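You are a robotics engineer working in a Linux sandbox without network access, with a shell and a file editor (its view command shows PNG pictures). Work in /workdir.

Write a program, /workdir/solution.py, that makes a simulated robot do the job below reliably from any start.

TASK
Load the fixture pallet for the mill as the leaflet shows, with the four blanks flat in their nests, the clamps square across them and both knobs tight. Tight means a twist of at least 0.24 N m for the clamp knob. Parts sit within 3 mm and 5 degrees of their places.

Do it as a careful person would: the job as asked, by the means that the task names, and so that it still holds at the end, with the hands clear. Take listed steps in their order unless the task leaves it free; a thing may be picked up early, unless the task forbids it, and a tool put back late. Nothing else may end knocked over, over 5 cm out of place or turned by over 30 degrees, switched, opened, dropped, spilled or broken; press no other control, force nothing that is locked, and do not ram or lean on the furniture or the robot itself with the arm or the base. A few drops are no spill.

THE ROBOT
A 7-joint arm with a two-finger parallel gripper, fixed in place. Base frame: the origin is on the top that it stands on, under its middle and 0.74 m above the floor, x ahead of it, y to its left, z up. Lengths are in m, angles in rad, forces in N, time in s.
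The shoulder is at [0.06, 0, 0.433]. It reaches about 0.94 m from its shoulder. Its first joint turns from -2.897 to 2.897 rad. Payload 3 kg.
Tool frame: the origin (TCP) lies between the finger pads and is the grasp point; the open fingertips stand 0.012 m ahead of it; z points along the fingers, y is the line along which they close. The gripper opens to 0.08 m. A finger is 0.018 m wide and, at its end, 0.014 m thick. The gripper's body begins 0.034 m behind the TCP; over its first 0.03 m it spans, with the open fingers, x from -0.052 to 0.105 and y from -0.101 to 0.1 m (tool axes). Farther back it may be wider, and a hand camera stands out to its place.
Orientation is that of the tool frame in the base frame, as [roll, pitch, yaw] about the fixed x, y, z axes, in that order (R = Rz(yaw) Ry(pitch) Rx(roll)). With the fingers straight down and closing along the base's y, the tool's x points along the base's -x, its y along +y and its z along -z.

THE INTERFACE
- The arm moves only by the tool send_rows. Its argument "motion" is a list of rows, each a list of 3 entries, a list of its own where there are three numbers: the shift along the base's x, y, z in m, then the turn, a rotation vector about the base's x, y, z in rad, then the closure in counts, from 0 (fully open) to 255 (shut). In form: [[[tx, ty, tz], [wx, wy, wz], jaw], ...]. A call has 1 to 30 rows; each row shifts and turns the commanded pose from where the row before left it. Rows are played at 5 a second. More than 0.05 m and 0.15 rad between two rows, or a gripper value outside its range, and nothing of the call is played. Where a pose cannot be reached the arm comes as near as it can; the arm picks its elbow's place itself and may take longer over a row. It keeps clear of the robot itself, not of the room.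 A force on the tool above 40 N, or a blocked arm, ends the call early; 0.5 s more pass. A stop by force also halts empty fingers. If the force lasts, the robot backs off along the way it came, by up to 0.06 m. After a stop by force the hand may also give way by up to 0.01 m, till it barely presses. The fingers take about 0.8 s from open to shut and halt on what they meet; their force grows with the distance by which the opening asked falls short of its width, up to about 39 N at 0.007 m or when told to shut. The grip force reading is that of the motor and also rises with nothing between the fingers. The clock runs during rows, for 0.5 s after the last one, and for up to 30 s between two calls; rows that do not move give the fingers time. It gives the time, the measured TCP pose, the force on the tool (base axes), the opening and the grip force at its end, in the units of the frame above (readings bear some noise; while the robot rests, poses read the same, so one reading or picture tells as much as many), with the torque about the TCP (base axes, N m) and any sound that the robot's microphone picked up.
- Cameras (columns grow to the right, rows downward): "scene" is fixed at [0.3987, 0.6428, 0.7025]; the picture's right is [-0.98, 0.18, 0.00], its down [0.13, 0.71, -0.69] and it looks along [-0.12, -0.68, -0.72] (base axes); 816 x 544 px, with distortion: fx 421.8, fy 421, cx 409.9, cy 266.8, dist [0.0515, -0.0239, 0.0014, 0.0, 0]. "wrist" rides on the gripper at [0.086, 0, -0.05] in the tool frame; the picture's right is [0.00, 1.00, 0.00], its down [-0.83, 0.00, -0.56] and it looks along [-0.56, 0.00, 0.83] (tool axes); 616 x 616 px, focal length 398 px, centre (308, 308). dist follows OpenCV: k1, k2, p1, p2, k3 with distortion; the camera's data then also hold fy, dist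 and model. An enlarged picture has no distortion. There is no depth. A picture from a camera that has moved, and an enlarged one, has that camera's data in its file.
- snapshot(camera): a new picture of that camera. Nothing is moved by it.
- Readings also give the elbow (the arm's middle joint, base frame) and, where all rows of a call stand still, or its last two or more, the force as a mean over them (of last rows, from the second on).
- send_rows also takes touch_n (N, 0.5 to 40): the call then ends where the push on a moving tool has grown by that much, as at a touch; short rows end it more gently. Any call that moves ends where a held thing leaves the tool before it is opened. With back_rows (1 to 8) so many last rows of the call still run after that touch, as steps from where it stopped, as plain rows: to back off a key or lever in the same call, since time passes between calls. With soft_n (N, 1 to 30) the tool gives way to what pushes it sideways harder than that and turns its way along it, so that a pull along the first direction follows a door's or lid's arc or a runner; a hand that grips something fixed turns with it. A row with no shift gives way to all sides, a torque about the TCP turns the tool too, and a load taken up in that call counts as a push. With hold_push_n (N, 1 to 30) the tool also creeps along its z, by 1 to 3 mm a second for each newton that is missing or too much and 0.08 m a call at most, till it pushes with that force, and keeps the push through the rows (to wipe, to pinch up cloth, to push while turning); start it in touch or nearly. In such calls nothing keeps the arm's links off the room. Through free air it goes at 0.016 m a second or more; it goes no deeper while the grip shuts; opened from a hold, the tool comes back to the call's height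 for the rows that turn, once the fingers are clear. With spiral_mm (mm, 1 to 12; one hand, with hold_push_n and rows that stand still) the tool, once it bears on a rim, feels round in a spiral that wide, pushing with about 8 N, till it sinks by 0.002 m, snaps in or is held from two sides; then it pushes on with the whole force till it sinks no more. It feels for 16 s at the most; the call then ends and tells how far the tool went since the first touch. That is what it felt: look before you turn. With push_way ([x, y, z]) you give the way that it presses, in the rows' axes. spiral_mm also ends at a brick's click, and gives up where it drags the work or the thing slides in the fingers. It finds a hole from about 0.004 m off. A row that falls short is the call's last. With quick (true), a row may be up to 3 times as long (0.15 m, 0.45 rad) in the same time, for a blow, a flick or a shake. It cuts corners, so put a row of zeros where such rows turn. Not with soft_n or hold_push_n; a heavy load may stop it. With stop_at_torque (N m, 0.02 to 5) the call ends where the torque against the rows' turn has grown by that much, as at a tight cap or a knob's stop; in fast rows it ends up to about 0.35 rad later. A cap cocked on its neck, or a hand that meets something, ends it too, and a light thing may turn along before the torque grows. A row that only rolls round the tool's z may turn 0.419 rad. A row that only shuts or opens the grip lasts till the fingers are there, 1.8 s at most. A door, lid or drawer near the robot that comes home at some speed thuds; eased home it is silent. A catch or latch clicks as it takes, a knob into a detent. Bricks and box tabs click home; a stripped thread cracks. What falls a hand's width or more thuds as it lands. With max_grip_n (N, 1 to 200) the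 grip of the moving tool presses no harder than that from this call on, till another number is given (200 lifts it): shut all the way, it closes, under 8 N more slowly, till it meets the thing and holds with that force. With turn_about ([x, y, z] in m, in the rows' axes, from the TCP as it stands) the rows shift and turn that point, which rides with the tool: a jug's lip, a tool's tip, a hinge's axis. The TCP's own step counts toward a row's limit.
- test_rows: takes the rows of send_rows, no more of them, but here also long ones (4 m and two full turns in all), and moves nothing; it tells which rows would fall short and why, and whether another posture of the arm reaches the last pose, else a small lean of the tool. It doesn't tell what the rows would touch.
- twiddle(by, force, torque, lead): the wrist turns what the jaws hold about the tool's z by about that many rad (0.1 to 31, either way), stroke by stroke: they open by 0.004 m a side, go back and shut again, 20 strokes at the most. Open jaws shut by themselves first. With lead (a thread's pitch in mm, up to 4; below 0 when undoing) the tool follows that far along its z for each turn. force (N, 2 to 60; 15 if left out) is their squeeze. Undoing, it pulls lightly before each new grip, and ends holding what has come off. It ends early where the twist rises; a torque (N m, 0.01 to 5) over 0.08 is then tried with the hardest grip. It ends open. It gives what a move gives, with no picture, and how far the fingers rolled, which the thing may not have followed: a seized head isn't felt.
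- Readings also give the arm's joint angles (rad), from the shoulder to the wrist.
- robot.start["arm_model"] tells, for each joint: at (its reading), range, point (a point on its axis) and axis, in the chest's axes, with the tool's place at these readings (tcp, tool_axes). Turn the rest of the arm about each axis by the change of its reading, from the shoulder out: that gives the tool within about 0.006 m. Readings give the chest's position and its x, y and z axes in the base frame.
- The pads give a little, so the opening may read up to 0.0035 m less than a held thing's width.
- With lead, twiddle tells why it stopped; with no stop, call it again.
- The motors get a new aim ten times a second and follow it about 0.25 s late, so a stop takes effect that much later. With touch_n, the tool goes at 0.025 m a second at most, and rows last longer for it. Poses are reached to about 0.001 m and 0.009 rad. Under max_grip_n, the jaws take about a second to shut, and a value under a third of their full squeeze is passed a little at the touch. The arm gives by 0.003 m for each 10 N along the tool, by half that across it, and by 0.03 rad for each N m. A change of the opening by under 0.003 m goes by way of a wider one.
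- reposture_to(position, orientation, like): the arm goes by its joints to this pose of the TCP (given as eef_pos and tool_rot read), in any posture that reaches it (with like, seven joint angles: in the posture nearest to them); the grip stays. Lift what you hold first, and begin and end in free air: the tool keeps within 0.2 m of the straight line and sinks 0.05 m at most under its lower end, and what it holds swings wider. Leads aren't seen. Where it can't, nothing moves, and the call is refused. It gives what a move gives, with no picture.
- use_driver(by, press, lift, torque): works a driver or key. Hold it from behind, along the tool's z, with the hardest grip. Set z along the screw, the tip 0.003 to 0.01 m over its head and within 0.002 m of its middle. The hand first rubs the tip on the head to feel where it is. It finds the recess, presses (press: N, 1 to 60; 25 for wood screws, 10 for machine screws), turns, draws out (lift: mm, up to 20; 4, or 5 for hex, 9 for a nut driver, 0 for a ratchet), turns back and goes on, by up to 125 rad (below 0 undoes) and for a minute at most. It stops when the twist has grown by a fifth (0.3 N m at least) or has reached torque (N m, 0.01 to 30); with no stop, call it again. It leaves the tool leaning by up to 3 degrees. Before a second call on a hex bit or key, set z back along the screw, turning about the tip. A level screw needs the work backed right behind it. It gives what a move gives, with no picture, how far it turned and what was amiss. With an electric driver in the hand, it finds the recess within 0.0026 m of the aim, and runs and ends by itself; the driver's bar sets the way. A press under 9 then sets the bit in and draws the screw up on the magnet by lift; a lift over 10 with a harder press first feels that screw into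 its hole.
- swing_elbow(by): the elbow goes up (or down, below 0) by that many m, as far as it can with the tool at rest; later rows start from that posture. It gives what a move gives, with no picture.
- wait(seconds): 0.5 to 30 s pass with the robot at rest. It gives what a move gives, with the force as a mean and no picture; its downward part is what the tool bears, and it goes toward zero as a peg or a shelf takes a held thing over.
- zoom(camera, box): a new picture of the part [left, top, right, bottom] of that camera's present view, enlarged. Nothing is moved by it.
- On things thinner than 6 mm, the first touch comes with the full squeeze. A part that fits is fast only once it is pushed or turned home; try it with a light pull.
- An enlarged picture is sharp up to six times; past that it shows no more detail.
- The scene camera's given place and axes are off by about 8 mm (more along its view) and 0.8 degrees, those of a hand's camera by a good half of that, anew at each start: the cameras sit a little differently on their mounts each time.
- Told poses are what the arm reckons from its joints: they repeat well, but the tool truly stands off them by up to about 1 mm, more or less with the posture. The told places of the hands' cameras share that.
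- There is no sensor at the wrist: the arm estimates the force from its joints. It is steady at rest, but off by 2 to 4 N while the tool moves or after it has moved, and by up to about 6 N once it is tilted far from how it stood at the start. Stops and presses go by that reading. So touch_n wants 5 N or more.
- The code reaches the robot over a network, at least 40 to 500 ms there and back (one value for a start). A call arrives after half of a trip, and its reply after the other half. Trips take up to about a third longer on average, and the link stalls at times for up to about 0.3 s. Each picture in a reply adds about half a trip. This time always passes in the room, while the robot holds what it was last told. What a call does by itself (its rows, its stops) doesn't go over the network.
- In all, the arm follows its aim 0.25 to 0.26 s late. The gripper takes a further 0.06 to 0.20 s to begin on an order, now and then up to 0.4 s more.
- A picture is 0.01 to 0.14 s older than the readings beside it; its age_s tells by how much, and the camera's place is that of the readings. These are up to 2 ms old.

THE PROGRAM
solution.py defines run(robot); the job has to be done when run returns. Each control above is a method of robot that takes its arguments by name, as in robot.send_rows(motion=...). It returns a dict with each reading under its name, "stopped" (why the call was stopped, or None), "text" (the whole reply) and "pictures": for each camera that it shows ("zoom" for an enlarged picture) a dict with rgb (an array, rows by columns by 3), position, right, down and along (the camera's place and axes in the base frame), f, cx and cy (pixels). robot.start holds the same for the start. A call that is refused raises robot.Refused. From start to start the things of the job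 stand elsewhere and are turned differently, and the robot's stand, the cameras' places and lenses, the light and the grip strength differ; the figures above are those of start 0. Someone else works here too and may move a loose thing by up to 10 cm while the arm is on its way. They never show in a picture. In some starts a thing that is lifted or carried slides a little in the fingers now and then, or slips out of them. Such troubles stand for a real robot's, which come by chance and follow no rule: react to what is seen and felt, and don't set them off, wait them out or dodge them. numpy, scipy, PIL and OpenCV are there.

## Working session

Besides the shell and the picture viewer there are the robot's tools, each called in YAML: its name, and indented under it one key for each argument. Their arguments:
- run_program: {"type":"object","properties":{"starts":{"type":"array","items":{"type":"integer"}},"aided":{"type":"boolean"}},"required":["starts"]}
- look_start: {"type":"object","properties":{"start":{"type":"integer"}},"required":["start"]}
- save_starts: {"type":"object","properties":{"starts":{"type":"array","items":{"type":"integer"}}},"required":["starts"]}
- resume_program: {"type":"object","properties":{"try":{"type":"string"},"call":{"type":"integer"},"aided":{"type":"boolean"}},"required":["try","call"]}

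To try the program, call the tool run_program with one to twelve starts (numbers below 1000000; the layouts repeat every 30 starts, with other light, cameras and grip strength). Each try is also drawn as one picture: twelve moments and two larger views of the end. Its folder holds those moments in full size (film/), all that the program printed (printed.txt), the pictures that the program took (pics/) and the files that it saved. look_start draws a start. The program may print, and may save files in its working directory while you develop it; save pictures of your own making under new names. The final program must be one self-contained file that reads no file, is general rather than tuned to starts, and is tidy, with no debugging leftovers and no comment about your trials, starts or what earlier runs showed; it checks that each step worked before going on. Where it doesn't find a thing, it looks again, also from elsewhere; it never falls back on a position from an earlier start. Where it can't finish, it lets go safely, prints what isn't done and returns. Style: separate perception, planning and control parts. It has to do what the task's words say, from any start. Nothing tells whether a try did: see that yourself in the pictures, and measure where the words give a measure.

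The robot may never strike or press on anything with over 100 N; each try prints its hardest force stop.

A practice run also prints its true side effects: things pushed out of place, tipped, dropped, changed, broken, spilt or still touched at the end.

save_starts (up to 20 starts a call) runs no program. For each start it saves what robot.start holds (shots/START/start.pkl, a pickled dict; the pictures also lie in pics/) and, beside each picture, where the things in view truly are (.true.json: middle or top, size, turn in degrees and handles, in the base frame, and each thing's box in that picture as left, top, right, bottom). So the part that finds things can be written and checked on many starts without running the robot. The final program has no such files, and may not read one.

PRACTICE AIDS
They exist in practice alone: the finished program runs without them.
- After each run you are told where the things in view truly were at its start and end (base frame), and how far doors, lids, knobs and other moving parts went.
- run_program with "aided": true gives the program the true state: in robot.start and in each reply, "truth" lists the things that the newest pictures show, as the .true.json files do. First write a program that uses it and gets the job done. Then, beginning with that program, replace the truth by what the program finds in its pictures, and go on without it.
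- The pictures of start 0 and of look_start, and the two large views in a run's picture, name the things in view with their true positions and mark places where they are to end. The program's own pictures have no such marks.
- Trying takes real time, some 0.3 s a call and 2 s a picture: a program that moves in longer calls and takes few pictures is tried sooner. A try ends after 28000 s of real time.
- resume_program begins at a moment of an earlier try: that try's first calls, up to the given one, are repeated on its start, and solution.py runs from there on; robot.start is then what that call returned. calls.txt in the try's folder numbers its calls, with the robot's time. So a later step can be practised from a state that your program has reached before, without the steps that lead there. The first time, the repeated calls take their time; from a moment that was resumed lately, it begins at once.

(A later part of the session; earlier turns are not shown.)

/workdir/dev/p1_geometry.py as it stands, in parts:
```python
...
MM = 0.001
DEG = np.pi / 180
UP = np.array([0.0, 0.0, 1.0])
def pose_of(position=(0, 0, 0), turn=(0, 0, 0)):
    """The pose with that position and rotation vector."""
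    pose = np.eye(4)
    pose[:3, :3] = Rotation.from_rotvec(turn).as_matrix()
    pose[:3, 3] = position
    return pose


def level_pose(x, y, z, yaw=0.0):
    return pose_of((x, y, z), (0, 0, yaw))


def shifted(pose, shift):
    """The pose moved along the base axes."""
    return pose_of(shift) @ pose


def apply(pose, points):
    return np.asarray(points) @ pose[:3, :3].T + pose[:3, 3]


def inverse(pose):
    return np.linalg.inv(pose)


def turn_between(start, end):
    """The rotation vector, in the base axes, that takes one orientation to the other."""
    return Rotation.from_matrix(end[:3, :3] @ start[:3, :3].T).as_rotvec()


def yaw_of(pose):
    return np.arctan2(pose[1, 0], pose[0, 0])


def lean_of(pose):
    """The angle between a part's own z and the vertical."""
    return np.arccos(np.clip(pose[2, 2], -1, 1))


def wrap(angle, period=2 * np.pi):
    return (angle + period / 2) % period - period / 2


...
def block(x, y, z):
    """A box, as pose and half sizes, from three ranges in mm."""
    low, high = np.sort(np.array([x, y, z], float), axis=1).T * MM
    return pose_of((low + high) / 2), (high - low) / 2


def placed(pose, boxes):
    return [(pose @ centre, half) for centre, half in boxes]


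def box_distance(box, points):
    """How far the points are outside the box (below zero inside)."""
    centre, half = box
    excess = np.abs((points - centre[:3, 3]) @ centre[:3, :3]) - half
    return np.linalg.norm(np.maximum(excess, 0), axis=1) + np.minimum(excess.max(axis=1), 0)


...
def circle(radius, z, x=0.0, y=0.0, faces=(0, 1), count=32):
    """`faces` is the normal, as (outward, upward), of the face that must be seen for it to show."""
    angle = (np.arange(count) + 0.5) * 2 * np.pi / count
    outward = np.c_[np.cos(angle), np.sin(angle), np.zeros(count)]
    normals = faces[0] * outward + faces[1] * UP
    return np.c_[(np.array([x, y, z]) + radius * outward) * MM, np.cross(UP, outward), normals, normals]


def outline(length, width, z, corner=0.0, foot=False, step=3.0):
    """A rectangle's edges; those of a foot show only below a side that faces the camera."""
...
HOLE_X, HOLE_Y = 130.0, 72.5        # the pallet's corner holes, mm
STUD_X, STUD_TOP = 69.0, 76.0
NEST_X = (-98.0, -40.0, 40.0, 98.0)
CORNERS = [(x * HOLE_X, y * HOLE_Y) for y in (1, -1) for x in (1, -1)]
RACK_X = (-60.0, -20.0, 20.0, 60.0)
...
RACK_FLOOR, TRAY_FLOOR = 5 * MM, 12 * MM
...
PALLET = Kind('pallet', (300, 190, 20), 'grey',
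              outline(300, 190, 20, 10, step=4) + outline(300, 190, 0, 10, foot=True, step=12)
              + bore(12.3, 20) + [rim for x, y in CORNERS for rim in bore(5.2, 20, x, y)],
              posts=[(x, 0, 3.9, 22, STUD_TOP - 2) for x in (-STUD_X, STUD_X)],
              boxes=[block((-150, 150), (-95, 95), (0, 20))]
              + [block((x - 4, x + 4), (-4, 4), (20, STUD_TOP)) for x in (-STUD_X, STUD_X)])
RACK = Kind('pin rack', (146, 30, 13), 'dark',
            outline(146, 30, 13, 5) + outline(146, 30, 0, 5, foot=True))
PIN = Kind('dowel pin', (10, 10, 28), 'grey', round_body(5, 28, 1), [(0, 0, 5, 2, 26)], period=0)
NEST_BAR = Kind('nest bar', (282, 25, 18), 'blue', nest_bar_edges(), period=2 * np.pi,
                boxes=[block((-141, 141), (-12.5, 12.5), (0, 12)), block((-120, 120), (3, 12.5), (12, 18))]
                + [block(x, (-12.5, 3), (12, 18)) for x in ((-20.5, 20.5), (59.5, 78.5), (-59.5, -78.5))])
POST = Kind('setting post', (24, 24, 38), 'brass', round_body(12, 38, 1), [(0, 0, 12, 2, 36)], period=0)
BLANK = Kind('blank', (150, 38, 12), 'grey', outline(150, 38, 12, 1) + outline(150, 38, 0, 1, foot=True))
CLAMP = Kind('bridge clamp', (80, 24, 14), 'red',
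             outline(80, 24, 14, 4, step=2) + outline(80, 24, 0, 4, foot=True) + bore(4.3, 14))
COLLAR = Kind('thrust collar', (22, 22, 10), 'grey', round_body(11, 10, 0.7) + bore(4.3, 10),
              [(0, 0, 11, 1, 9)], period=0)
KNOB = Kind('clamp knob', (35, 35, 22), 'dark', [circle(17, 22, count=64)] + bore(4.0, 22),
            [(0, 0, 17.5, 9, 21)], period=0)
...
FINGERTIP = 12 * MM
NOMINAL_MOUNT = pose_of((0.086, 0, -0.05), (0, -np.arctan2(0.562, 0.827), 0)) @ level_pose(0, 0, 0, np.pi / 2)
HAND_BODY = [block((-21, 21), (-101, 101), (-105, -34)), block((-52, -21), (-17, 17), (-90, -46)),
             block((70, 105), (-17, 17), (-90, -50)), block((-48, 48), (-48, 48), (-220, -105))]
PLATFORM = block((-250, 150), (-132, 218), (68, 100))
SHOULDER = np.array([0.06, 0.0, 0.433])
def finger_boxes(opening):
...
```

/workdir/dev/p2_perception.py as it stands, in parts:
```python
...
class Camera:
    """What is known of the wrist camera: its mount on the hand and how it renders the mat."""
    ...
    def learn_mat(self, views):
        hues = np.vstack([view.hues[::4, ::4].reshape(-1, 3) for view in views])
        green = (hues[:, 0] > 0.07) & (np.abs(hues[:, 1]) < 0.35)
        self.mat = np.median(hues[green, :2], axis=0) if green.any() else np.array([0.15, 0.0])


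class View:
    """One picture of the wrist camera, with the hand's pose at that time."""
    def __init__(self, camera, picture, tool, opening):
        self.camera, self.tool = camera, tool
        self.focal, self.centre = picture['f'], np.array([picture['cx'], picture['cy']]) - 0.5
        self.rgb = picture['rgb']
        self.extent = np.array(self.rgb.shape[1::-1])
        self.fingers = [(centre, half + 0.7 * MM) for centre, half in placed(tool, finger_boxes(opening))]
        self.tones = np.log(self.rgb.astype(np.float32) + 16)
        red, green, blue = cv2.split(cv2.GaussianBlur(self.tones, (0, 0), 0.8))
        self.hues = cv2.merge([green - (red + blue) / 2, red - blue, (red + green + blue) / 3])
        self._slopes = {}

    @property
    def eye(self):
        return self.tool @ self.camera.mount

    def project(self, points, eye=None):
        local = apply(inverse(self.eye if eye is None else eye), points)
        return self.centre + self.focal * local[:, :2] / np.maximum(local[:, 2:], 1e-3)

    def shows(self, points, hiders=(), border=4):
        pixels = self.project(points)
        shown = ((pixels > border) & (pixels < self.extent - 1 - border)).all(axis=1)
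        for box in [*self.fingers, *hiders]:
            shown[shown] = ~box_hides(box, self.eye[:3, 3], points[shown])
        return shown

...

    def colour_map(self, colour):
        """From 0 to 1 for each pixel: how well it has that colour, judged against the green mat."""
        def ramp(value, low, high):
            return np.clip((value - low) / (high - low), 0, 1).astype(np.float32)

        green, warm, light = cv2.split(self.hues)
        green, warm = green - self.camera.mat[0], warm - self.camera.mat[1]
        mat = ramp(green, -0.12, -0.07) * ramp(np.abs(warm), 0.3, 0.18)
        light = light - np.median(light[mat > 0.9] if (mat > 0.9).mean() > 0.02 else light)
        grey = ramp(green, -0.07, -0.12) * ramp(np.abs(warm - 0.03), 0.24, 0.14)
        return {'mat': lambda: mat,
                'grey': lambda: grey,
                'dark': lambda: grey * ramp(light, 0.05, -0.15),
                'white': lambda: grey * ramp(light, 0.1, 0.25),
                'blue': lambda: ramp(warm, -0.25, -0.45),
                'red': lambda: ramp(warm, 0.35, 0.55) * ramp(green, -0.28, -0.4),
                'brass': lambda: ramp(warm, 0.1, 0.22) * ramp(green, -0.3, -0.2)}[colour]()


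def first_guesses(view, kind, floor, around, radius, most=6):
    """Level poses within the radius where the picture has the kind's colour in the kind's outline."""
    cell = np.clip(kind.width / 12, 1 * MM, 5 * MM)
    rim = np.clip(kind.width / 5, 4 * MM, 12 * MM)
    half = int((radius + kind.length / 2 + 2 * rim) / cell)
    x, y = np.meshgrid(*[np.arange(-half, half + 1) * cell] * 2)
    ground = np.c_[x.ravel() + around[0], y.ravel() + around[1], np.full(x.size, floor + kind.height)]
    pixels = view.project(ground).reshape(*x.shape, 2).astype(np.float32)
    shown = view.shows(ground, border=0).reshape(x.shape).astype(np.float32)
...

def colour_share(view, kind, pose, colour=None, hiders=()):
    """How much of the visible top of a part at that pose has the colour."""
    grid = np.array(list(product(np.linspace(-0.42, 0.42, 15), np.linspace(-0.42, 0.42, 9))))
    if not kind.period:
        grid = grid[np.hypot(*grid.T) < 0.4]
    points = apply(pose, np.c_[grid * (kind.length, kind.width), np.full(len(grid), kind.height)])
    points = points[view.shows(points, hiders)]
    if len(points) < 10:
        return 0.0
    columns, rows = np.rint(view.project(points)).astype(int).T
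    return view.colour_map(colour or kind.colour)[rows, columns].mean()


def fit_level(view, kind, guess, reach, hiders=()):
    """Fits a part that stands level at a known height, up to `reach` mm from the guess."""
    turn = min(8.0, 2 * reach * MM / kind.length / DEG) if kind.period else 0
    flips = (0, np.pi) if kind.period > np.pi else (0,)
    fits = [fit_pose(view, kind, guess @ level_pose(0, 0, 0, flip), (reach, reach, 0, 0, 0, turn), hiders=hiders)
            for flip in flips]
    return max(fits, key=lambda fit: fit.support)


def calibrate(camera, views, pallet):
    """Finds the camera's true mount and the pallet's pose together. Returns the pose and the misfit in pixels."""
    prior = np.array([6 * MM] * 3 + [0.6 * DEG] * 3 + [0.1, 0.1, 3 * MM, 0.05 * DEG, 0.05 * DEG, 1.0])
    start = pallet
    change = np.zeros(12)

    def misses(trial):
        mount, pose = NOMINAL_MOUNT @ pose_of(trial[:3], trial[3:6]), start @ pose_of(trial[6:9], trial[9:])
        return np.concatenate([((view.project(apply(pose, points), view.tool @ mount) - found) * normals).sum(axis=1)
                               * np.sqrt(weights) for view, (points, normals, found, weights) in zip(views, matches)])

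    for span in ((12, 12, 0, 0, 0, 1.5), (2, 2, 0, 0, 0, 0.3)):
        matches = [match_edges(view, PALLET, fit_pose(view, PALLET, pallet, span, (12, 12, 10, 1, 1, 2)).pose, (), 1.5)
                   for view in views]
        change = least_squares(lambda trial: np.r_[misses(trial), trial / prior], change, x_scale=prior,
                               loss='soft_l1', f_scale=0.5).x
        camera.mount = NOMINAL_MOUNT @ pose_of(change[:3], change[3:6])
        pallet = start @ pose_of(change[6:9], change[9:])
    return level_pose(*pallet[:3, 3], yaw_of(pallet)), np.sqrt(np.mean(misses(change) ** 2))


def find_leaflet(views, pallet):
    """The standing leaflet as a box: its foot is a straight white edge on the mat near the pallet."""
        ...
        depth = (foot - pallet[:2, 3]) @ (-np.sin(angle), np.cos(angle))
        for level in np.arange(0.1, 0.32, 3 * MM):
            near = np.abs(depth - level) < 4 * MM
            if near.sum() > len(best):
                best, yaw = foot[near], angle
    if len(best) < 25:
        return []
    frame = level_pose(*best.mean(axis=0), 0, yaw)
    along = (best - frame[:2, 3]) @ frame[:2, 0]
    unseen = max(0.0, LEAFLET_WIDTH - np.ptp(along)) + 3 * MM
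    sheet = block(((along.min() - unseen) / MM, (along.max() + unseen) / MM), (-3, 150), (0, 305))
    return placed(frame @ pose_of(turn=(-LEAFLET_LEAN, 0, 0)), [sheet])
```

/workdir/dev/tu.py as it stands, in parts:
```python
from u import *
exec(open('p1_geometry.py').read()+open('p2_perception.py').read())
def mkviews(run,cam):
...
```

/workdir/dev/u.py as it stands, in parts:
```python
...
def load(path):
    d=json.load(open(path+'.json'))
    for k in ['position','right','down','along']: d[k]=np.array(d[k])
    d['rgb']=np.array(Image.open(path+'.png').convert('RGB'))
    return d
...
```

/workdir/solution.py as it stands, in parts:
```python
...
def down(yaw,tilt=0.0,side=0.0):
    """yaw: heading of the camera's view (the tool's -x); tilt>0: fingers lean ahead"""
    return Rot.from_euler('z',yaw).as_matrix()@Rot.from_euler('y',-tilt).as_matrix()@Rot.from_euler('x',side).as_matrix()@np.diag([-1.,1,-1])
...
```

View /workdir/m0.png

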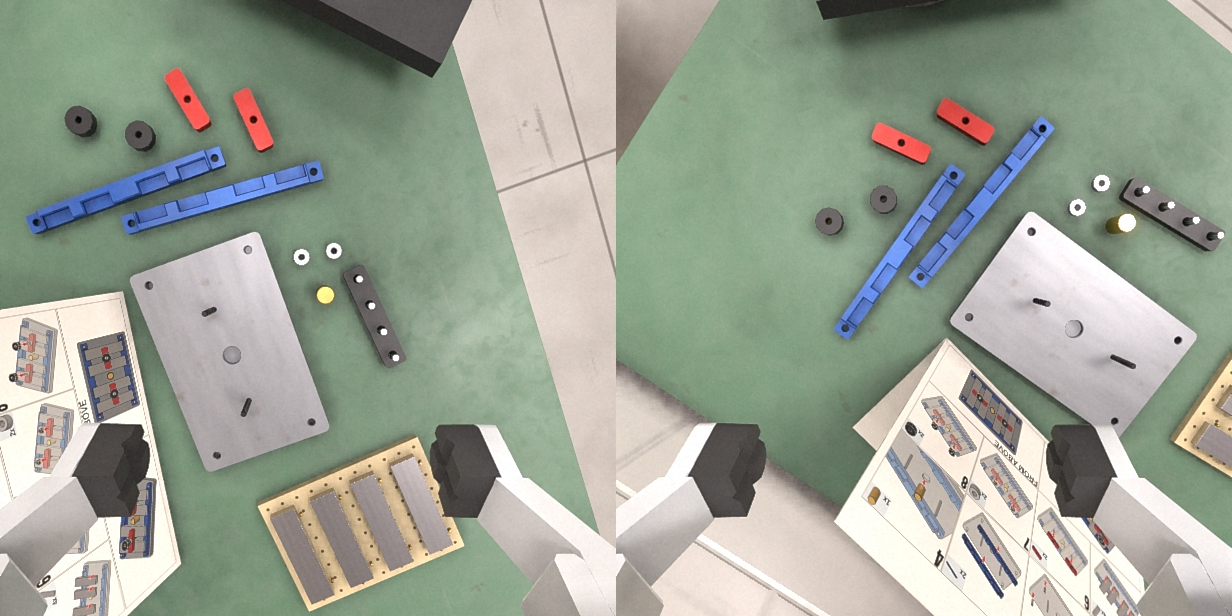

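```bash
cd /workdir/dev; python3 - <<'E'
s=open('p2_perception.py').read()
s=s.replace('''    along = (best - frame[:2, 3]) @ frame[:2, 0]
''','''    along = np.sort((best - frame[:2, 3]) @ frame[:2, 0])
    along = max(np.split(along, np.flatnonzero(np.diff(along) > 0.03) + 1), key=len)
''')
a=s.index("def colour_share"); b=s.index("def fit_level")
s=s[:a]+'''def share_at(view, colour, points, hiders=()):
    """How well the points that show have the colour, on average."""
    points = points[view.shows(points, hiders)]
    if len(points) < 10:
        return 0.0
    columns, rows = np.rint(view.project(points)).astype(int).T
    return view.colour_map(colour)[rows, columns].mean()


def top_share(view, kind, pose, hiders=()):
    """How much of the top of a part at that pose has the part's colour."""
    grid = np.array(list(product(np.linspace(-0.42, 0.42, 15), np.linspace(-0.42, 0.42, 9))))
    if not kind.period:
        grid = grid[(np.hypot(*grid.T) < 0.4) & (np.hypot(*grid.T) > 0.2)]
    return share_at(view, kind.colour, apply(pose, np.c_[grid * (kind.length, kind.width),
                                                         np.full(len(grid), kind.height)]), hiders)


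def ground_share(view, kind, pose, colour):
    """How much of the ground just round a part at that pose has the colour."""
    length, width = kind.size[0] + 14, kind.size[1] + 14
    ring = np.vstack(outline(length, width, 0)) if kind.period else circle(width / 2, 0)
    return share_at(view, colour, apply(pose, ring[:, :3]), placed(pose, kind.boxes))


'''+s[b:]
s=s.replace('''def calibrate(''','''def find_parts(view, kind, floor, around, radius, ground='mat', hiders=()):
    """The fits of all parts of a kind that stand on that ground within the radius, the best first."""
    fits = []
    for guess in first_guesses(view, kind, floor, around, radius):
        fit = fit_level(view, kind, guess, 10, hiders)
        whole = view.shows(apply(fit.pose, kind.edges[:, :3])).mean() > 0.9
        if (whole and fit.support > 0.38 and top_share(view, kind, fit.pose, hiders) > 0.55
                and (ground is None or ground_share(view, kind, fit.pose, ground) > 0.4)):
            fits.append(fit)
    return sorted(fits, key=lambda fit: -fit.support)


def calibrate(''')
s=s.replace("most=6","most=8")
s=s.replace('''        self._slopes = {}
''','''        self._slopes, self._colours = {}, None
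''')
a=s.index("    def colour_map"); b=s.index("def first_guesses")
s=s[:a]+'''    def colour_map(self, colour):
        """From 0 to 1 for each pixel: how well it has that colour, judged against the green mat."""
        def ramp(value, low, high):
            return np.clip((value - low) / (high - low), 0, 1).astype(np.float32)

        if self._colours is None:
            green, warm, light = cv2.split(self.hues)
            green, warm = green - self.camera.mat[0], warm - self.camera.mat[1]
            mat = ramp(green, -0.12, -0.07) * ramp(np.abs(warm), 0.3, 0.18)
            light = light - np.median(light[mat > 0.9] if (mat > 0.9).mean() > 0.02 else light)
            grey = ramp(green, -0.07, -0.12) * ramp(np.abs(warm - 0.03), 0.24, 0.14)
            self._colours = {'mat': mat, 'grey': grey,
                             'dark': grey * ramp(light, 0.05, -0.15),
                             'white': grey * ramp(light, 0.1, 0.25),
                             'blue': ramp(warm, -0.25, -0.45),
                             'red': ramp(warm, 0.35, 0.55) * ramp(green, -0.28, -0.4),
                             'yellow': ramp(warm, 0.1, 0.22) * ramp(green, -0.3, -0.2)}
        return self._colours[colour]


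'''+s[b:]
open('p2_perception.py','w').write(s)
s=open('p1_geometry.py').read().replace("'brass'","'yellow'")
open('p1_geometry.py','w').write(s)
E
cat > p3_planning.py <<'E'
# ======================================================================================
# Planning: what stands where, how to grip a part, and how to get there
# ======================================================================================

@dataclass(eq=False)
class Thing:
    kind: Kind
    pose: np.ndarray
    fitted: bool = False


@dataclass(eq=False)
class Seat:
    """A part's place in the pallet's frame (mm), and how far above it the part first meets its guide."""
    kind: Kind
    x: float
    y: float
    z: float
    lead_in: float
    yaw: float = 0.0
    thing: Thing = None

    def pose(self, pallet):
        return pallet @ level_pose(self.x * MM, self.y * MM, self.z * MM, self.yaw)


def leaflet_steps():
    """The seats of the leaflet's steps, in its order."""
    studs = (STUD_X, -STUD_X)
    return ([Seat(PIN, x, y, 4, 16) for x, y in CORNERS]
            + [Seat(NEST_BAR, 0, HOLE_Y, 20, 12), Seat(NEST_BAR, 0, -HOLE_Y, 20, 12, np.pi)]
            + [Seat(POST, 0, 0, 14, 6)]
            + [Seat(BLANK, x, 0, 32, 6, np.pi / 2) for x in NEST_X]
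            + [Seat(CLAMP, x, 0, 44, STUD_TOP - 44) for x in studs]
            + [Seat(COLLAR, x, 0, 58, STUD_TOP - 58) for x in studs]
            + [Seat(KNOB, x, 0, 68, STUD_TOP - 68) for x in studs])


class Bench:
    """What is known of the work place."""

    def __init__(self):
        self.pallet = None
        self.things = []
        self.furniture = []     # the leaflet and the tray, as boxes
        self.spots = []         # places on the mat where a part may be put down

    @property
    def level(self):
        return self.pallet[2, 3] if self.pallet is not None else 0.0

    def loose(self, kind):
        return [thing for thing in self.things if thing.kind is kind and not thing.fitted]

    def boxes(self, but=None):
        boxes = placed(self.pallet, PALLET.boxes) if self.pallet is not None else []
        for thing in self.things:
            if thing is not but:
                boxes += placed(thing.pose, thing.kind.boxes)
        return boxes + self.furniture

    def taken(self, pose, but=None):
        """Whether the middle of a part at that pose would be inside something known."""
        point = pose[None, :3, 3] + 3 * MM * UP
        return any(box_distance(box, point)[0] < 2 * MM for box in self.boxes(but))


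def stance(position, heading, tilt=0.0):
    """The tool with its fingers down, its camera looking toward the heading, the fingers tilted that way."""
    return level_pose(*position, heading) @ pose_of(turn=(0, np.pi - tilt, 0))


def bearing_of(point):
    return np.arctan2(point[1] - SHOULDER[1], point[0] - SHOULDER[0])


def heading_of(tool):
    return np.arctan2(-tool[0, 1], tool[1, 1])


def wrist_turn(tool):
    """The heading as the last joint has to give it, counted from straight away from the shoulder."""
    return wrap(heading_of(tool) - bearing_of(tool[:3, 3]) - 45 * DEG) + 45 * DEG


def viewpoint(point, distance, heading, tilt):
    """The tool's pose that has the point in the middle of the picture."""
    tool = stance((0, 0, 0), heading, tilt)
    return shifted(tool, point - apply(tool @ NOMINAL_MOUNT, (0, 0, distance)))


def reach_margin(tool):
    """Roughly how far the pose is inside the arm's reach, in m."""
    flange = tool[:3, 3] - 0.207 * tool[:3, 2]
    outward = flange - SHOULDER
    outward -= (outward @ tool[:3, 2]) * tool[:3, 2]
    wrist = flange - 0.088 * outward / np.linalg.norm(outward) - SHOULDER
    turn = wrist_turn(tool)
    return min(0.719 - np.linalg.norm(wrist), np.linalg.norm(wrist[:2]) - 0.11,
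               0.1 * (turn + 112 * DEG), 0.1 * (202 * DEG - turn))


def skin(boxes, spacing):
    """Points spread over the faces of the boxes."""
    points = []
    for centre, half in boxes:
        grid = np.array(list(product(*[np.linspace(-h, h, int(2 * h / spacing) + 2) for h in half])))
        points.append(apply(centre, grid[(np.abs(np.abs(grid) - half) < 1e-9).any(axis=1)]))
    return np.vstack(points)


BODY_SKIN = skin(HAND_BODY, 9 * MM)


def clearance(points, boxes, level=-np.inf):
    """The least distance from the points to the boxes and to the bench top at that level (0.05 m at most)."""
    middle = points.mean(axis=0, keepdims=True)
    spread = np.linalg.norm(points - middle, axis=1).max()
    near = [box for box in boxes if box_distance(box, middle)[0] < spread + 0.05]
    return min([0.05, points[:, 2].min() - level] + [box_distance(box, points).min() for box in near])


@dataclass
class Handling:
    """How a kind is held: the fingertips' height over its underside, and where along it they may be (mm)."""
    tips: float
    play: float                 # the open fingers' gap on each side
    offsets: tuple = (0,)
    tilts: tuple = (0,)


HANDLING = {PIN: Handling(18.5, 5), NEST_BAR: Handling(4, 3, (0, 8, -8, 20, -20, 35, -35)),
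            POST: Handling(22, 5), BLANK: Handling(3, 3, (28, -28, 36, -36, 44, -44), (0, 6, 11, 16)),
            CLAMP: Handling(3, 5), COLLAR: Handling(2.5, 5), KNOB: Handling(7, 5)}


@dataclass
class Grip:
    hold: np.ndarray            # the tool in the part's frame
    opening: float              # of the fingers as they come and go
    cost: float


def grips(kind, offsets, tilts, skews=(0,)):
    """Ways to grip a part from above. A skewed grip turns the part into line as the fingers shut."""
    handling = HANDLING[kind]
    headings = np.array([0, 180]) if kind.period else np.arange(0, 360, 15)
    plays = (handling.play, 1.7) if kind.period else (handling.play, 2.5)
    for heading, offset, tilt, skew, play in product(headings, offsets, tilts, skews, plays):
        lean = abs(tilt) * DEG
        height = handling.tips * MM + FINGERTIP * np.cos(lean) + 9 * MM * np.sin(lean)
        footprint = 18 * MM / np.cos(lean) + kind.height * np.tan(lean)
        opening = kind.width / np.cos(skew * DEG) + footprint * np.tan(abs(skew) * DEG) + 2 * play * MM
        if opening <= 0.08:
            yield Grip(stance((offset * MM, 0, height), (heading + skew) * DEG, tilt * DEG), opening,
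                       abs(offset) / 20 + abs(tilt) / 10 + abs(skew) / 5 + (play < handling.play))


def strain(bench, thing, tool, opening):
    """What it costs to have the open hand at that pose: near nothing with room all round, inf if it can't be."""
    margin = reach_margin(tool)
    if margin < 0.004:
        return np.inf
    boxes, body = bench.boxes(but=thing), apply(tool, BODY_SKIN)
    if clearance(body, [PLATFORM]) < 10 * MM:
        return np.inf
    fingers = apply(tool, skin(finger_boxes(opening), 5 * MM))
    finger_room, body_room = clearance(fingers, boxes), clearance(body, boxes, bench.level)
    if min(finger_room, body_room) < -1 * MM:
        return np.inf
    return (4 * np.exp(-finger_room / (2 * MM)) + 4 * np.exp(-body_room / (4 * MM)) + 4 * np.exp(-margin / 0.02)
            + abs(wrist_turn(tool)) / np.pi)


def seated_poses(kind, seat_pose):
    """The poses in which a part is rightly in its seat."""
    period = kind.period or 15 * DEG
    return [seat_pose @ level_pose(0, 0, 0, turn) for turn in np.arange(0, 2 * np.pi - 1e-6, period)]


@dataclass
class Move:
    """A part taken with a grip and put down at a goal."""
    grip: Grip
    pick: np.ndarray            # the tool's pose there
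    goal: np.ndarray            # the part's pose where it is put down
    cost: float


def moves_to_seat(bench, thing, seat):
    """Ways to take a part straight to its seat, the best first."""
    kind, handling = thing.kind, HANDLING[thing.kind]
    goals = seated_poses(kind, seat.pose(bench.pallet))
    moves, known = [], {}
    for grip in grips(kind, handling.offsets, handling.tilts):
        pick = thing.pose @ grip.hold
        cost = grip.cost + strain(bench, thing, pick, grip.opening)
        for goal in goals if np.isfinite(cost) else ():
            put = goal @ grip.hold
            key = (*np.round(put, 4).ravel() + 0.0, grip.opening)
            if key not in known:
                known[key] = strain(bench, thing, put, grip.opening)
            moves.append(Move(grip, pick, goal, cost + known[key] + abs(wrist_turn(put) - wrist_turn(pick)) / 6))
    return sorted((move for move in moves if np.isfinite(move.cost)), key=lambda move: move.cost)


def moves_to_spot(bench, thing):
    """Ways to bring an awkwardly lying part to a free spot where it can be gripped squarely, the best first."""
    kind = thing.kind
    others = bench.boxes(but=thing)
    room = np.array([min(box_distance(box, spot[None])[0] for box in others) for spot in bench.spots])
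    merit = np.minimum(room, kind.length / 2 + 0.05) - 0.05 * np.linalg.norm(bench.spots - thing.pose[:3, 3], axis=1)
    spot = bench.spots[merit.argmax()]
    far = max(0, kind.size[0] / 2 - 14) if kind.period else 0
    moves = []
    for grip in grips(kind, sorted({0, min(far, 44), -min(far, 44)}), (0, -15, -25, -35, -43, 15, 25),
                      (0, 15, -15, 28, -28, 40, -40) if kind is CLAMP else (0,)):
        pick = thing.pose @ grip.hold
        cost = grip.cost + strain(bench, thing, pick, grip.opening)
        if np.isfinite(cost):
            turn = wrap(bearing_of(spot) - heading_of(pick), np.pi)
            goal = level_pose(*spot, yaw_of(thing.pose) + turn)
            moves.append(Move(grip, pick, goal, cost + strain(bench, thing, goal @ grip.hold, grip.opening)))
    return sorted((move for move in moves if np.isfinite(move.cost)), key=lambda move: move.cost)


def between(start, end, fractions):
    """Poses on the way between two, turning the way that the last joint allows."""
    swing = (wrist_turn(end) + bearing_of(end[:3, 3])) - (wrist_turn(start) + bearing_of(start[:3, 3]))
    rest = turn_between(start, level_pose(0, 0, 0, -swing) @ end)
    poses = []
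    for fraction in fractions:
        pose = level_pose(0, 0, 0, swing * fraction) @ pose_of(turn=rest * fraction) @ start
        pose[:3, 3] = start[:3, 3] + fraction * (end[:3, 3] - start[:3, 3])
        poses.append(pose)
    return poses


def extent_of(start, end):
    """How far it is from one pose to the other, in m and rad."""
    tenth = between(start, end, [0.1])[0]
    return np.linalg.norm(end[:3, 3] - start[:3, 3]), 10 * np.linalg.norm(turn_between(start, tenth))


def at_height(tool, height):
    return shifted(tool, UP * max(0.0, height - tool[2, 3]))


def route(bench, start, end, held=None, load=None):
    """Waypoints from one pose to another: up, across where there is room, and down.

    `load` is the pose of the held thing in the tool's frame.
    """
    boxes = bench.boxes(but=held) + [PLATFORM]
    shape = np.vstack([BODY_SKIN, skin(finger_boxes(0.04), 12 * MM)]
                      + ([apply(load, skin(held.kind.boxes, 12 * MM))] if held else []))
    best, best_room = None, -np.inf
    for height, inward in ((0.13, 0), (0.13, 0.08), (0.18, 0), (0.18, 0.08), (0.26, 0), (0.26, 0.1), (0.36, 0)):
        across = [at_height(start, height), at_height(end, height)]
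        if inward:
            middle = between(*across, [0.5])[0]
            bearing = bearing_of(middle[:3, 3])
            away = np.sign(np.linalg.norm(middle[:2, 3] - SHOULDER[:2]) - 0.42)
            across.insert(1, shifted(middle, -away * inward * np.array([np.cos(bearing), np.sin(bearing), 0])))
        room = min(clearance(apply(pose, shape), boxes)
                   for first, second in zip(across, across[1:]) for pose in between(first, second, np.linspace(0, 1, 9)))
        if room > best_room:
            best, best_room = across + [end], room
        if room > 14 * MM:
            break
    return best


E
cat > p4_control.py <<'E'
# ======================================================================================
# Control: rows for the arm, the fingers and the camera
# ======================================================================================

class Setback(Exception):
    """A try at a step went wrong; the step may be tried again."""


class Arm:
    ROW_SHIFT, ROW_TURN = 0.045, 0.14
    SHUT = 255

    def __init__(self, robot):
        self.robot, self.camera = robot, Camera()
        self.jaw = 0
        self._note(robot.start)
        self.aim = self.tool

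    def _note(self, reply):
        self.tool = pose_of(reply['eef_pos'], Rotation.from_euler('xyz', reply['tool_rot']).as_rotvec())
        self.opening, self.force = reply['grip_width'], np.array(reply['ft_force'])
        self.joints = np.array(reply['joint angles'])
        return reply

    def _rows(self, poses):
        return [[(end[:3, 3] - start[:3, 3]).tolist(), turn_between(start, end).tolist(), self.jaw]
                for start, end in zip([self.aim] + poses, poses)]

    def play(self, poses, **options):
        """Goes through the poses, a row each. Returns why it was stopped, or None."""
        for first in range(0, len(poses), 30):
            part = poses[first:first + 30]
            reply = self._note(self.robot.send_rows(motion=self._rows(part), **options))
            shift, turn = self.tool[:3, 3] - part[-1][:3, 3], turn_between(part[-1], self.tool)
            if reply['stopped'] or np.linalg.norm(shift) > 12 * MM or np.linalg.norm(turn) > 0.08:
                self.aim = self.tool
                return reply['stopped'] or 'fell short'
            if np.linalg.norm(shift) > 2.5 * MM or np.linalg.norm(turn) > 0.02:
                self.aim = self.tool
            else:
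                self.aim = between(part[-1], self.tool, [0.35])[0]
        return None

    def glide(self, waypoints, pace=1.0, **options):
        """Goes straight from waypoint to waypoint, easing in and out of each."""
        poses = []
        for start, end in zip([self.aim] + waypoints, waypoints):
            shift, turn = extent_of(start, end)
            if shift < 1e-5 and turn < 1e-4:
                continue
            rows = int(np.ceil(max(shift / self.ROW_SHIFT, turn / self.ROW_TURN) / pace))
            steps = np.r_[0.3, 0.7, np.ones(rows - 1), 0.6, 0.25] if rows > 1 else np.ones(2)
            poses += between(start, end, np.cumsum(steps) / steps.sum())
        return self.play(poses + [waypoints[-1]], **options)

    def creep(self, end, step, touch):
        """Goes slowly in a straight line and stops at a touch of so many newtons."""
        rows = max(1, int(np.ceil(extent_of(self.aim, end)[0] / step)))
        return self.play(between(self.aim, end, np.arange(1, rows + 1) / rows), touch_n=touch)

    def settle(self, end, within=0.6 * MM):
        """Takes up what is left of the error at a pose in free air."""
        for _ in range(3):
            if (np.linalg.norm(end[:2, 3] - self.tool[:2, 3]) < within
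                    and np.linalg.norm(turn_between(self.tool, end)) < 0.007):
                return
            self.aim = between(self.aim, self.tool, [0.6])[0]
            self.play([end, end])

    def can_follow(self, waypoints):
        poses = [pose for start, end in zip([self.aim] + waypoints, waypoints)
                 for pose in between(start, end, np.linspace(0, 1, int(extent_of(start, end)[1] / 1.0) + 2)[1:])]
        try:
            return not self.robot.test_rows(motion=self._rows(poses)).get('would fall short')
        except self.robot.Refused:
            return False

    def set_opening(self, opening):
        """Sets the fingers for the rows to come."""
        self.jaw = int(np.clip(round(self.SHUT * (1 - opening / 0.08)), 0, self.SHUT))

    def work_fingers(self, opening):
        """Opens or shuts the fingers with the arm at rest."""
        self.set_opening(opening)
        self._note(self.robot.send_rows(motion=self._rows([self.aim] * 3)))

    def call(self, control, **arguments):
        """Runs one of the robot's own routines, which leaves the hand wherever it ends."""
        reply = self._note(getattr(self.robot, control)(**arguments))
        self.aim = self.tool
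        return reply

    def look(self):
        return View(self.camera, self.robot.snapshot(camera='wrist')['pictures']['wrist'], self.tool, self.opening)


E
cat > p5_job.py <<'E'
# ======================================================================================
# The job
# ======================================================================================

STOCK = {RACK: 1, NEST_BAR: 2, CLAMP: 2, POST: 1, BLANK: 4, KNOB: 2, COLLAR: 2}


class Job:
    def __init__(self, robot):
        self.arm, self.bench = Arm(robot), Bench()
        self.seats = leaflet_steps()
        self.held = self.load = None

    # ---- getting about

    def travel(self, end):
        """Moves through free air."""
        stopped = self.arm.glide(route(self.bench, self.arm.tool, end, self.held, self.load), 0.7 if self.held else 1.0)
        self.check_hold()
        if stopped:
            raise Setback(f'the arm was stopped on its way: {stopped}')

    def check_hold(self):
        if self.held and abs(self.arm.opening - self.held.kind.width) > 4.5 * MM:
            raise Setback(f'the {self.held.kind.name} is not in the fingers')

    def look_down_on(self, point, distance):
        """A picture from above, as near to straight over the point as the arm gets."""
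        reach = np.linalg.norm(point[:2] - SHOULDER[:2])
        tilt = np.interp(reach, (0.15, 0.35, 0.55, 0.85), (-50, -34, -28, 0)) * DEG
        self.arm.set_opening(0.08)
        self.travel(viewpoint(point, distance, bearing_of(point), tilt))
        return self.arm.look()

    # ---- finding things

    def survey(self):
        """Finds the pallet, calibrates the camera on it, and finds the leaflet and the parts."""
        arm, bench = self.arm, self.bench
        bearings = sorted(np.array([-45, -10, 25]) * DEG, reverse=bearing_of(arm.tool[:3, 3]) > -10 * DEG)
        arm.glide([at_height(arm.aim, 0.42)])
        views = [self.look_down_on(SHOULDER * (1, 1, 0) + 0.45 * np.array([np.cos(b), np.sin(b), 0]), 0.56)
                 for b in bearings]
        arm.camera.learn_mat(views)
        fits = [(fit, view) for view in views for fit in find_parts(view, PALLET, 0, view.eye[:2, 3], 0.4)]
        pallet = max(fits, key=lambda found: found[0].support)[0].pose
        pallet = level_pose(*pallet[:3, 3], bearing_of(pallet[:3, 3]) + wrap(yaw_of(pallet) - bearing_of(pallet[:3, 3]), np.pi))
        views.append(self.look_down_on(pallet[:3, 3], 0.5))
        bench.pallet = pallet
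        bench.furniture = find_leaflet(views, pallet)
        close = []
        for x, y, distance, heading, tilt in ((0, 0, 0.3, 0, -34), (-0.07, 0, 0.22, 0, 5), (0.06, 0, 0.25, 80, 0),
                                              (0.08, 0, 0.24, -80, 0), (-0.08, 0, 0.24, -80, -15)):
            self.travel(viewpoint(apply(pallet, (x, y, 0.02)), distance, yaw_of(pallet) + heading * DEG, tilt * DEG))
            close.append(arm.look())
        bench.pallet, misfit = calibrate(arm.camera, close + [views[-1]] + [view for _, view in fits], pallet)
        bench.furniture = find_leaflet(views, bench.pallet)
        self.take_stock(views)
        corners = np.array([thing.pose[:2, 3] for thing in bench.things], np.float32)
        hull = cv2.convexHull(corners)
        bench.spots = np.array([(x, y, bench.level) for x, y in product(np.arange(-0.7, 0.7, 0.02), repeat=2)
                                if 0.3 < np.hypot(x - SHOULDER[0], y) < 0.6
                                and cv2.pointPolygonTest(hull, (x, y), False) > 0])

    def take_stock(self, views):
        """Adds the parts that the pictures show and that are not yet known."""
        bench = self.bench
        for kind, count in STOCK.items():
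            floor, ground = (TRAY_FLOOR, 'yellow') if kind is BLANK else (0, 'mat')
            fits = [fit for view in views
                    for fit in find_parts(view, kind, bench.level + floor, view.eye[:2, 3], 0.45, ground)]
            for fit in sorted(fits, key=lambda fit: -fit.support):
                if sum(thing.kind is kind for thing in bench.things) < count and not bench.taken(fit.pose):
                    bench.things.append(Thing(kind, fit.pose))
        for rack in bench.loose(RACK):
            bench.things += [Thing(PIN, rack.pose @ pose_of((x * MM, 0, RACK_FLOOR))) for x in RACK_X]
        for blank in bench.loose(BLANK):
            bench.furniture += placed(blank.pose, [block((-98, 98), (-46, 46), (-12, -0.5))])

    # ---- handling

    def choose(self, moves, thing):
        """The best of the moves that the arm can carry out."""
        tried = []
        for move in moves:
            if len(tried) < 30 and not any(np.allclose(move.pick, pick) for pick in tried):
                tried.append(move.pick)
                if self.arm.can_follow(route(self.bench, self.arm.tool, self.above(move.pick)) + [move.pick]):
                    return move
        return None

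    @staticmethod
    def above(pick):
        return shifted(pick, -0.06 * pick[:3, 2])

    def pick(self, thing, move):
        arm, kind = self.arm, thing.kind
        arm.set_opening(move.grip.opening)
        self.travel(self.above(move.pick))
        fit = fit_level(arm.look(), kind, thing.pose, 5, self.bench.boxes(but=thing))
        if fit.support < 0.35:
            raise Setback(f'the {kind.name} is not where it was')
        thing.pose = fit.pose
        pick = thing.pose @ move.grip.hold
        near = shifted(pick, -(kind.height - HANDLING[kind].tips * MM + 5 * MM) * pick[:3, 2])
        arm.glide([near], 0.4)
        arm.settle(near)
        if arm.creep(pick, 3 * MM, 8):
            raise Setback(f'the fingers met something on the way to the {kind.name}')
        arm.work_fingers(0)
        self.held, self.load = thing, inverse(arm.tool) @ thing.pose
        if not kind.period:
            self.load[:3, :3] = inverse(move.grip.hold)[:3, :3]
        self.check_hold()
        arm.glide([shifted(arm.aim, 0.03 * UP)], 0.2)

    def measure_load(self):
        """Sees how the part sits in the fingers."""
        view = self.arm.look()
        kind = self.held.kind
        guess = view.tool @ self.load
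        turned = level_pose(0, 0, 0, 0 if kind.period else heading_of(view.tool) - yaw_of(guess))
        fit = fit_pose(view, kind, guess @ turned, (3, 1.5, 3, 0, 3, 1 if kind.period else 0), (1, 1, 1, 0.5, 1.5, 1 if kind.period else 0))
        pallet = fit_pose(view, PALLET, self.bench.pallet, (2, 2, 0, 0, 0, 0), (1, 1, 0, 0, 0, 0), self.bench.boxes(but=self.held)[1:] + placed(fit.pose, kind.boxes))
        self.load = inverse(view.tool) @ fit.pose @ inverse(turned)

    def insert(self, seat, goal):
        arm = self.arm
        lead_in = seat.lead_in * MM
        self.travel(shifted(goal, (lead_in + 0.018) * UP) @ inverse(self.load))
        self.measure_load()
        home = goal @ inverse(self.load)
        entry = shifted(home, (lead_in + 3 * MM) * UP)
        arm.glide([entry], 0.3)
        arm.settle(entry)
        if seat.kind is KNOB:
            arm.creep(shifted(home, (lead_in - 4 * MM) * UP), 0.7 * MM, 6)
            for _ in range(4):
                reply = arm.call('twiddle', by=31, lead=1.25, torque=0.32)
                if 'twist' in reply['text']:
                    break
            arm.set_opening(arm.opening)
        else:
            arm.creep(shifted(home, -4 * MM * UP), 1.2 * MM, 10)
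        print('   left', (arm.tool[:3, 3] - home[:3, 3]) / MM)

    def release(self, opening):
        arm = self.arm
        self.held.pose = arm.tool @ self.load
        self.held = None
        arm.work_fingers(opening)
        arm.glide([shifted(arm.aim, -0.06 * arm.aim[:3, 2])], 0.4)

    def fit_part(self, seat):
        bench = self.bench
        options = [(moves_to_seat(bench, thing, seat), thing) for thing in bench.loose(seat.kind)]
        for moves, thing in sorted(options, key=lambda option: option[0][0].cost if option[0] else np.inf):
            move = self.choose(moves, thing)
            if move:
                break
        else:
            thing = options[0][1]
            move = self.choose(moves_to_spot(bench, thing), thing)
            self.pick(thing, move)
            self.travel(shifted(move.goal, 6 * MM * UP) @ move.grip.hold)
            self.arm.creep(move.goal @ move.grip.hold, 1.5 * MM, 6)
            self.release(move.grip.opening)
            view = self.look_down_on(move.goal[:3, 3], 0.25)
            thing.pose = find_parts(view, thing.kind, bench.level, move.goal[:2, 3], 0.05)[0].pose
            return self.fit_part(seat)
        self.pick(thing, move)
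        self.insert(seat, move.goal)
        self.release(move.grip.opening)
        thing.pose, thing.fitted, seat.thing = move.goal, True, thing
        fit_pose(self.arm.look(), thing.kind, move.goal, (3, 3, 3, 0, 0, 3 if thing.kind.period else 0), hiders=bench.boxes(but=thing))


def run(robot):
    job = Job(robot)
    job.survey()
    for seat in job.seats:
        job.fit_part(seat)
E
cat > dbg.py <<'E'


# ---------------- development logging (not part of the final program) ----------------
import pickle, time, traceback
np.set_printoptions(precision=2, suppress=True, linewidth=200)
LOG=[]; FITS=[]; NPIC=[0]
def ps(p): return '(%.1f %.1f %.1f; %.1f lean %.1f)'%(*p[:3,3]*1000,yaw_of(p)/DEG,lean_of(p)/DEG)
class Spy:
    def __init__(s,r): s._r=r; s.Refused=r.Refused; s.start=r.start; s.n=0; s.keep(r.start,'start',{})
    def keep(s,d,tag,kw):
        e={k:v for k,v in d.items() if k!='pictures'}; e['tag']=tag; e['kw']=kw; e['n']=s.n
        e['pictures']={c:{k:v for k,v in p.items() if k!='rgb'} for c,p in d.get('pictures',{}).items()}
        LOG.append(e)
    def __getattr__(s,name):
        def f(**kw):
            d=getattr(s._r,name)(**kw); s.n+=1; s.keep(d,name,kw)
            if d.get('pictures'): NPIC[0]+=1
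            if name=='test_rows':
                if d.get('would fall short'): print('      [%d] test:'%s.n,d['would fall short'][:90])
            elif 'eef_pos' in d:
                known=('t:','eef_pos','tool_rot','ft_force','moment','grip_width','finger_force','joint angles','elbow','chest','mean force')
                extra=[l for l in d['text'].split('\n') if not l.startswith(known)]
                o={k:v for k,v in kw.items() if k!='motion'}
                if o or extra: print('      [%d] t%.0f'%(s.n,d['t']),name,o,np.array(d['eef_pos'])*1000,'F',d['ft_force'],'M',d['moment'],'w%.1f'%(d['grip_width']*1000),extra)
            return d
        return f
_fit_pose=fit_pose
QUIET=[0]
def fit_pose(view,kind,guess,span,slack=None,hiders=()):
    f=_fit_pose(view,kind,guess,span,slack,hiders)
    if not QUIET[0]:
        d=inverse(guess)@f.pose
        print('    fit #%d'%view.n,kind.name,'d',d[:3,3]*1000,turn_between(np.eye(4),d)/DEG,'s%.2f n%d'%(f.support,f.samples))
        FITS.append(dict(n=view.n,kind=kind.name,guess=guess,pose=f.pose,span=span,slack=slack,hiders=list(hiders),mount=view.camera.mount,mat=view.camera.mat))
    return f
_look=Arm.look
def look(self):
    v=_look(self); v.n=NPIC[0]-1; return v
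Arm.look=look
def quiet(fn):
    def g(*a,**k):
        QUIET[0]+=1
        try: return fn(*a,**k)
        finally: QUIET[0]-=1
    return g
find_parts=quiet(find_parts); _cal=quiet(calibrate)
def calibrate(camera,views,pallet):
    p,m=_cal(camera,views,pallet); d=inverse(NOMINAL_MOUNT)@camera.mount
    print('calibrated',ps(p),'misfit %.2f'%m,d[:3,3]*1000,turn_between(np.eye(4),d)*1000,len(views)); return p,m
def after(cls,name,fn):
    old=getattr(cls,name)
    def g(self,*a,**k):
        r=old(self,*a,**k); fn(self,r,*a,**k); return r
    setattr(cls,name,g)
def before(cls,name,fn):
    old=getattr(cls,name)
    def g(self,*a,**k):
        fn(self,*a,**k); return old(self,*a,**k)
    setattr(cls,name,g)
after(Job,'survey',lambda s,r: print('stock',' '.join('%s(%.0f,%.0f)'%(t.kind.name.split()[-1],*t.pose[:2,3]*1000) for t in s.bench.things)))
before(Job,'fit_part',lambda s,seat: print('==',seat.kind.name,seat.x,seat.y,'call',s.arm.robot.n,'cpu %.0f'%time.process_time()))
before(Job,'pick',lambda s,t,m: print('  pick',ps(t.pose),'hold',m.grip.hold[:3,3]*1000,'turn %.0f tilt %.0f open %.0f cost %.1f'%(wrist_turn(m.pick)/DEG,np.arccos(-m.pick[2,2])/DEG,m.grip.opening*1000,m.cost),'put turn %.0f'%(wrist_turn(m.goal@m.grip.hold)/DEG)))
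after(Job,'pick',lambda s,r,t,m: print('    held w%.1f'%(s.arm.opening*1000),'load',s.load[:3,3]*1000,'F',s.arm.force,'q',s.arm.joints))
_run=run
def run(robot):
    try: _run(Spy(robot))
    except Exception: print(traceback.format_exc())
    finally: pickle.dump(LOG,open('log.pkl','wb')); pickle.dump(FITS,open('fits.pkl','wb')); print('END cpu %.0f'%time.process_time())
E
cat > build.sh <<'E'
#!/bin/bash
cd /workdir/dev; cat p1_geometry.py p2_perception.py p3_planning.py p4_control.py p5_job.py "$@" > ../solution.py; python3 -c "
import sys; sys.dont_write_bytecode=True; sys.path.insert(0,'/workdir'); import solution"
E
chmod +x build.sh; ./build.sh dbg.py
```

```text
(no output)
```

run_program:
  starts: [0]

```text
start 0: the program ran to its end; ended at 308 s after 154 calls; force stops 0; side effects: none; picture: runs/007_start0/film.png
truly, at the start (base frame, m): nest bar middle [0.418, 0.021, 0.009], turned -45.0 degrees; nest bar middle [0.475, -0.134, 0.009], turned 139.0 degrees; bar blank middle [0.758, 0.452, 0.018], turned -155.0 degrees; bar blank middle [0.785, 0.394, 0.018], turned -155.0 degrees; bar blank middle [0.812, 0.336, 0.018], turned -155.0 degrees; bar blank middle [0.839, 0.278, 0.018], turned -155.0 degrees; dowel pin middle [0.542, 0.341, 0.019], turned -161.0 degrees; dowel pin middle [0.504, 0.328, 0.019], turned -161.0 degrees; dowel pin middle [0.467, 0.315, 0.019], turned -161.0 degrees; dowel pin middle [0.429, 0.301, 0.019], turned -161.0 degrees; setting post middle [0.401, 0.231, 0.019], turned -112.0 degrees; bridge clamp middle [0.24, 0.152, 0.007], turned -144.0 degrees; thrust collar middle [0.429, 0.17, 0.005], turned -150.0 degrees; bridge clamp middle [0.277, -0.068, 0.007], turned -112.0 degrees; thrust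 collar middle [0.357, 0.164, 0.005], turned -143.0 degrees; clamp knob middle [0.32, 0.024, 0.011], turned -163.0 degrees
truly, at the end (base frame, m): nest bar middle [0.521, 0.186, 0.029], turned 45.0 degrees; nest bar middle [0.624, 0.083, 0.029], turned -135.0 degrees; bar blank middle [0.758, 0.452, 0.018], turned -155.0 degrees; bar blank middle [0.785, 0.394, 0.018], turned -155.0 degrees; bar blank middle [0.503, 0.065, 0.038], turned 135.0 degrees; bar blank middle [0.544, 0.107, 0.038], turned 135.0 degrees; dowel pin middle [0.613, 0.278, 0.02], turned -169.0 degrees; dowel pin middle [0.429, 0.094, 0.02], turned 179.0 degrees; dowel pin middle [0.532, -0.009, 0.02], turned 136.0 degrees; dowel pin middle [0.716, 0.175, 0.02], turned -180.0 degrees; setting post middle [0.573, 0.135, 0.031], turned -127.0 degrees; bridge clamp middle [0.24, 0.152, 0.007], turned -144.0 degrees; thrust collar middle [0.429, 0.17, 0.005], turned -150.0 degrees; thrust collar middle [0.357, 0.164, 0.005], turned -143.0 degrees; fixture pallet middle [0.573, 0.134, 0.038], turned -135.0 degrees; dowel stand middle [0.485, 0.321, 0.007], turned -161.0 degrees
s z of: [2.618, -3.84]"]
      [144] t291 send_rows {} [806.2 263.2  58.8] F [2.7, -0.3, -4.9] M [0.09, 0.1, -0.08] w37.7 ["joints allow a turn about the tool's z of: [2.618, -3.84]"]
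    held w37.7 load [-30.71  -0.23  25.84] F [ 2.7 -0.3 -4.9] q [ 0.46  1.26 -0.17  1.12  0.34  0.51 -0.28]
      [145] t297 send_rows {} [517.7 132.5  72. ] F [1.7, -0.2, -1.2] M [0.1, 0.03, -0.31] w37.7 ["joints allow a turn about the tool's z of: [1.745, -5.934]"]
    fit #34 blank d [ 0.68  0.2  -0.46] [ 0.14 -0.03 -0.06] s0.68 n112
    fit #34 pallet d [-0.   -0.24  0.  ] [ 0. -0. -0.] s0.59 n54
      [147] t299 send_rows {} [517.5 132.1  58.2] F [1.8, -1.0, -2.7] M [0.22, -0.11, -0.23] w37.7 ["joints allow a turn about the tool's z of: [1.745, -5.934]"]
      [148] t300 send_rows {} [518.7 132.4  57.8] F [0.5, -0.8, -3.0] M [0.15, -0.23, -0.18] w37.7 ["joints allow a turn about the tool's z of: [1.745, -5.934]"]
      [149] t301 send_rows {} [518.7 132.4  57.8] F [0.4, -1.0, -2.7] M [0.17, -0.22, -0.17] w37.7 ["joints allow a turn about the tool's z of: [1.745, -5.934]"]
      [150] t302 send_rows {} [517.4 132.6  57.9] F [0.6, -1.0, -3.2] M [0.21, -0.21, -0.15] w37.7 ["joints allow a turn about the tool's z of: [1.745, -5.934]"]
      [151] t305 send_rows {'touch_n': 10} [518.1 132.4  48.5] F [0.8, -1.1, -2.2] M [-0.04, -0.35, -0.11] w37.7 ["joints allow a turn about the tool's z of: [1.745, -5.934]", "stopped in row 11: the force on the tool changed by as much as was asked; the commanded pose now lies on the row's line, as far along as the tool got"]
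   left [ 0.    0.05 -0.38]
      [152] t306 send_rows {} [517.1 132.6  48.5] F [1.4, -1.8, -1.9] M [0.19, -0.16, -0.14] w43.5 ["joints allow a turn about the tool's z of: [1.745, -5.934]"]
      [153] t308 send_rows {} [506.3 143.9 105.8] F [0.2, 0.9, -1.9] M [0.0, -0.08, -0.15] w43.5 ["joints allow a turn about the tool's z of: [1.745, -5.76]"]
    fit #35 blank d [-0.83  0.16 -0.46] [-0.   -0.    0.19] s0.80 n146
== blank 40.0 0 call 154 cpu 32
Traceback (most recent call last):
  File "solution.py", line 1160, in run
    try: _run(Spy(robot))
         ~~~~^^^^^^^^^^^^
  File "solution.py", line 1094, in run
    job.fit_part(seat)
    ~~~~~~~~~~~~^^^^^^
  File "solution.py", line 1152, in g
    fn(self,*a,**k); return old(self,*a,**k)
                            ~~~^^^^^^^^^^^^^
  File "solution.py", line 1074, in fit_part
    thing = options[0][1]
            ~~~~~~~^^^
IndexError: list index out of range

END cpu 32
```

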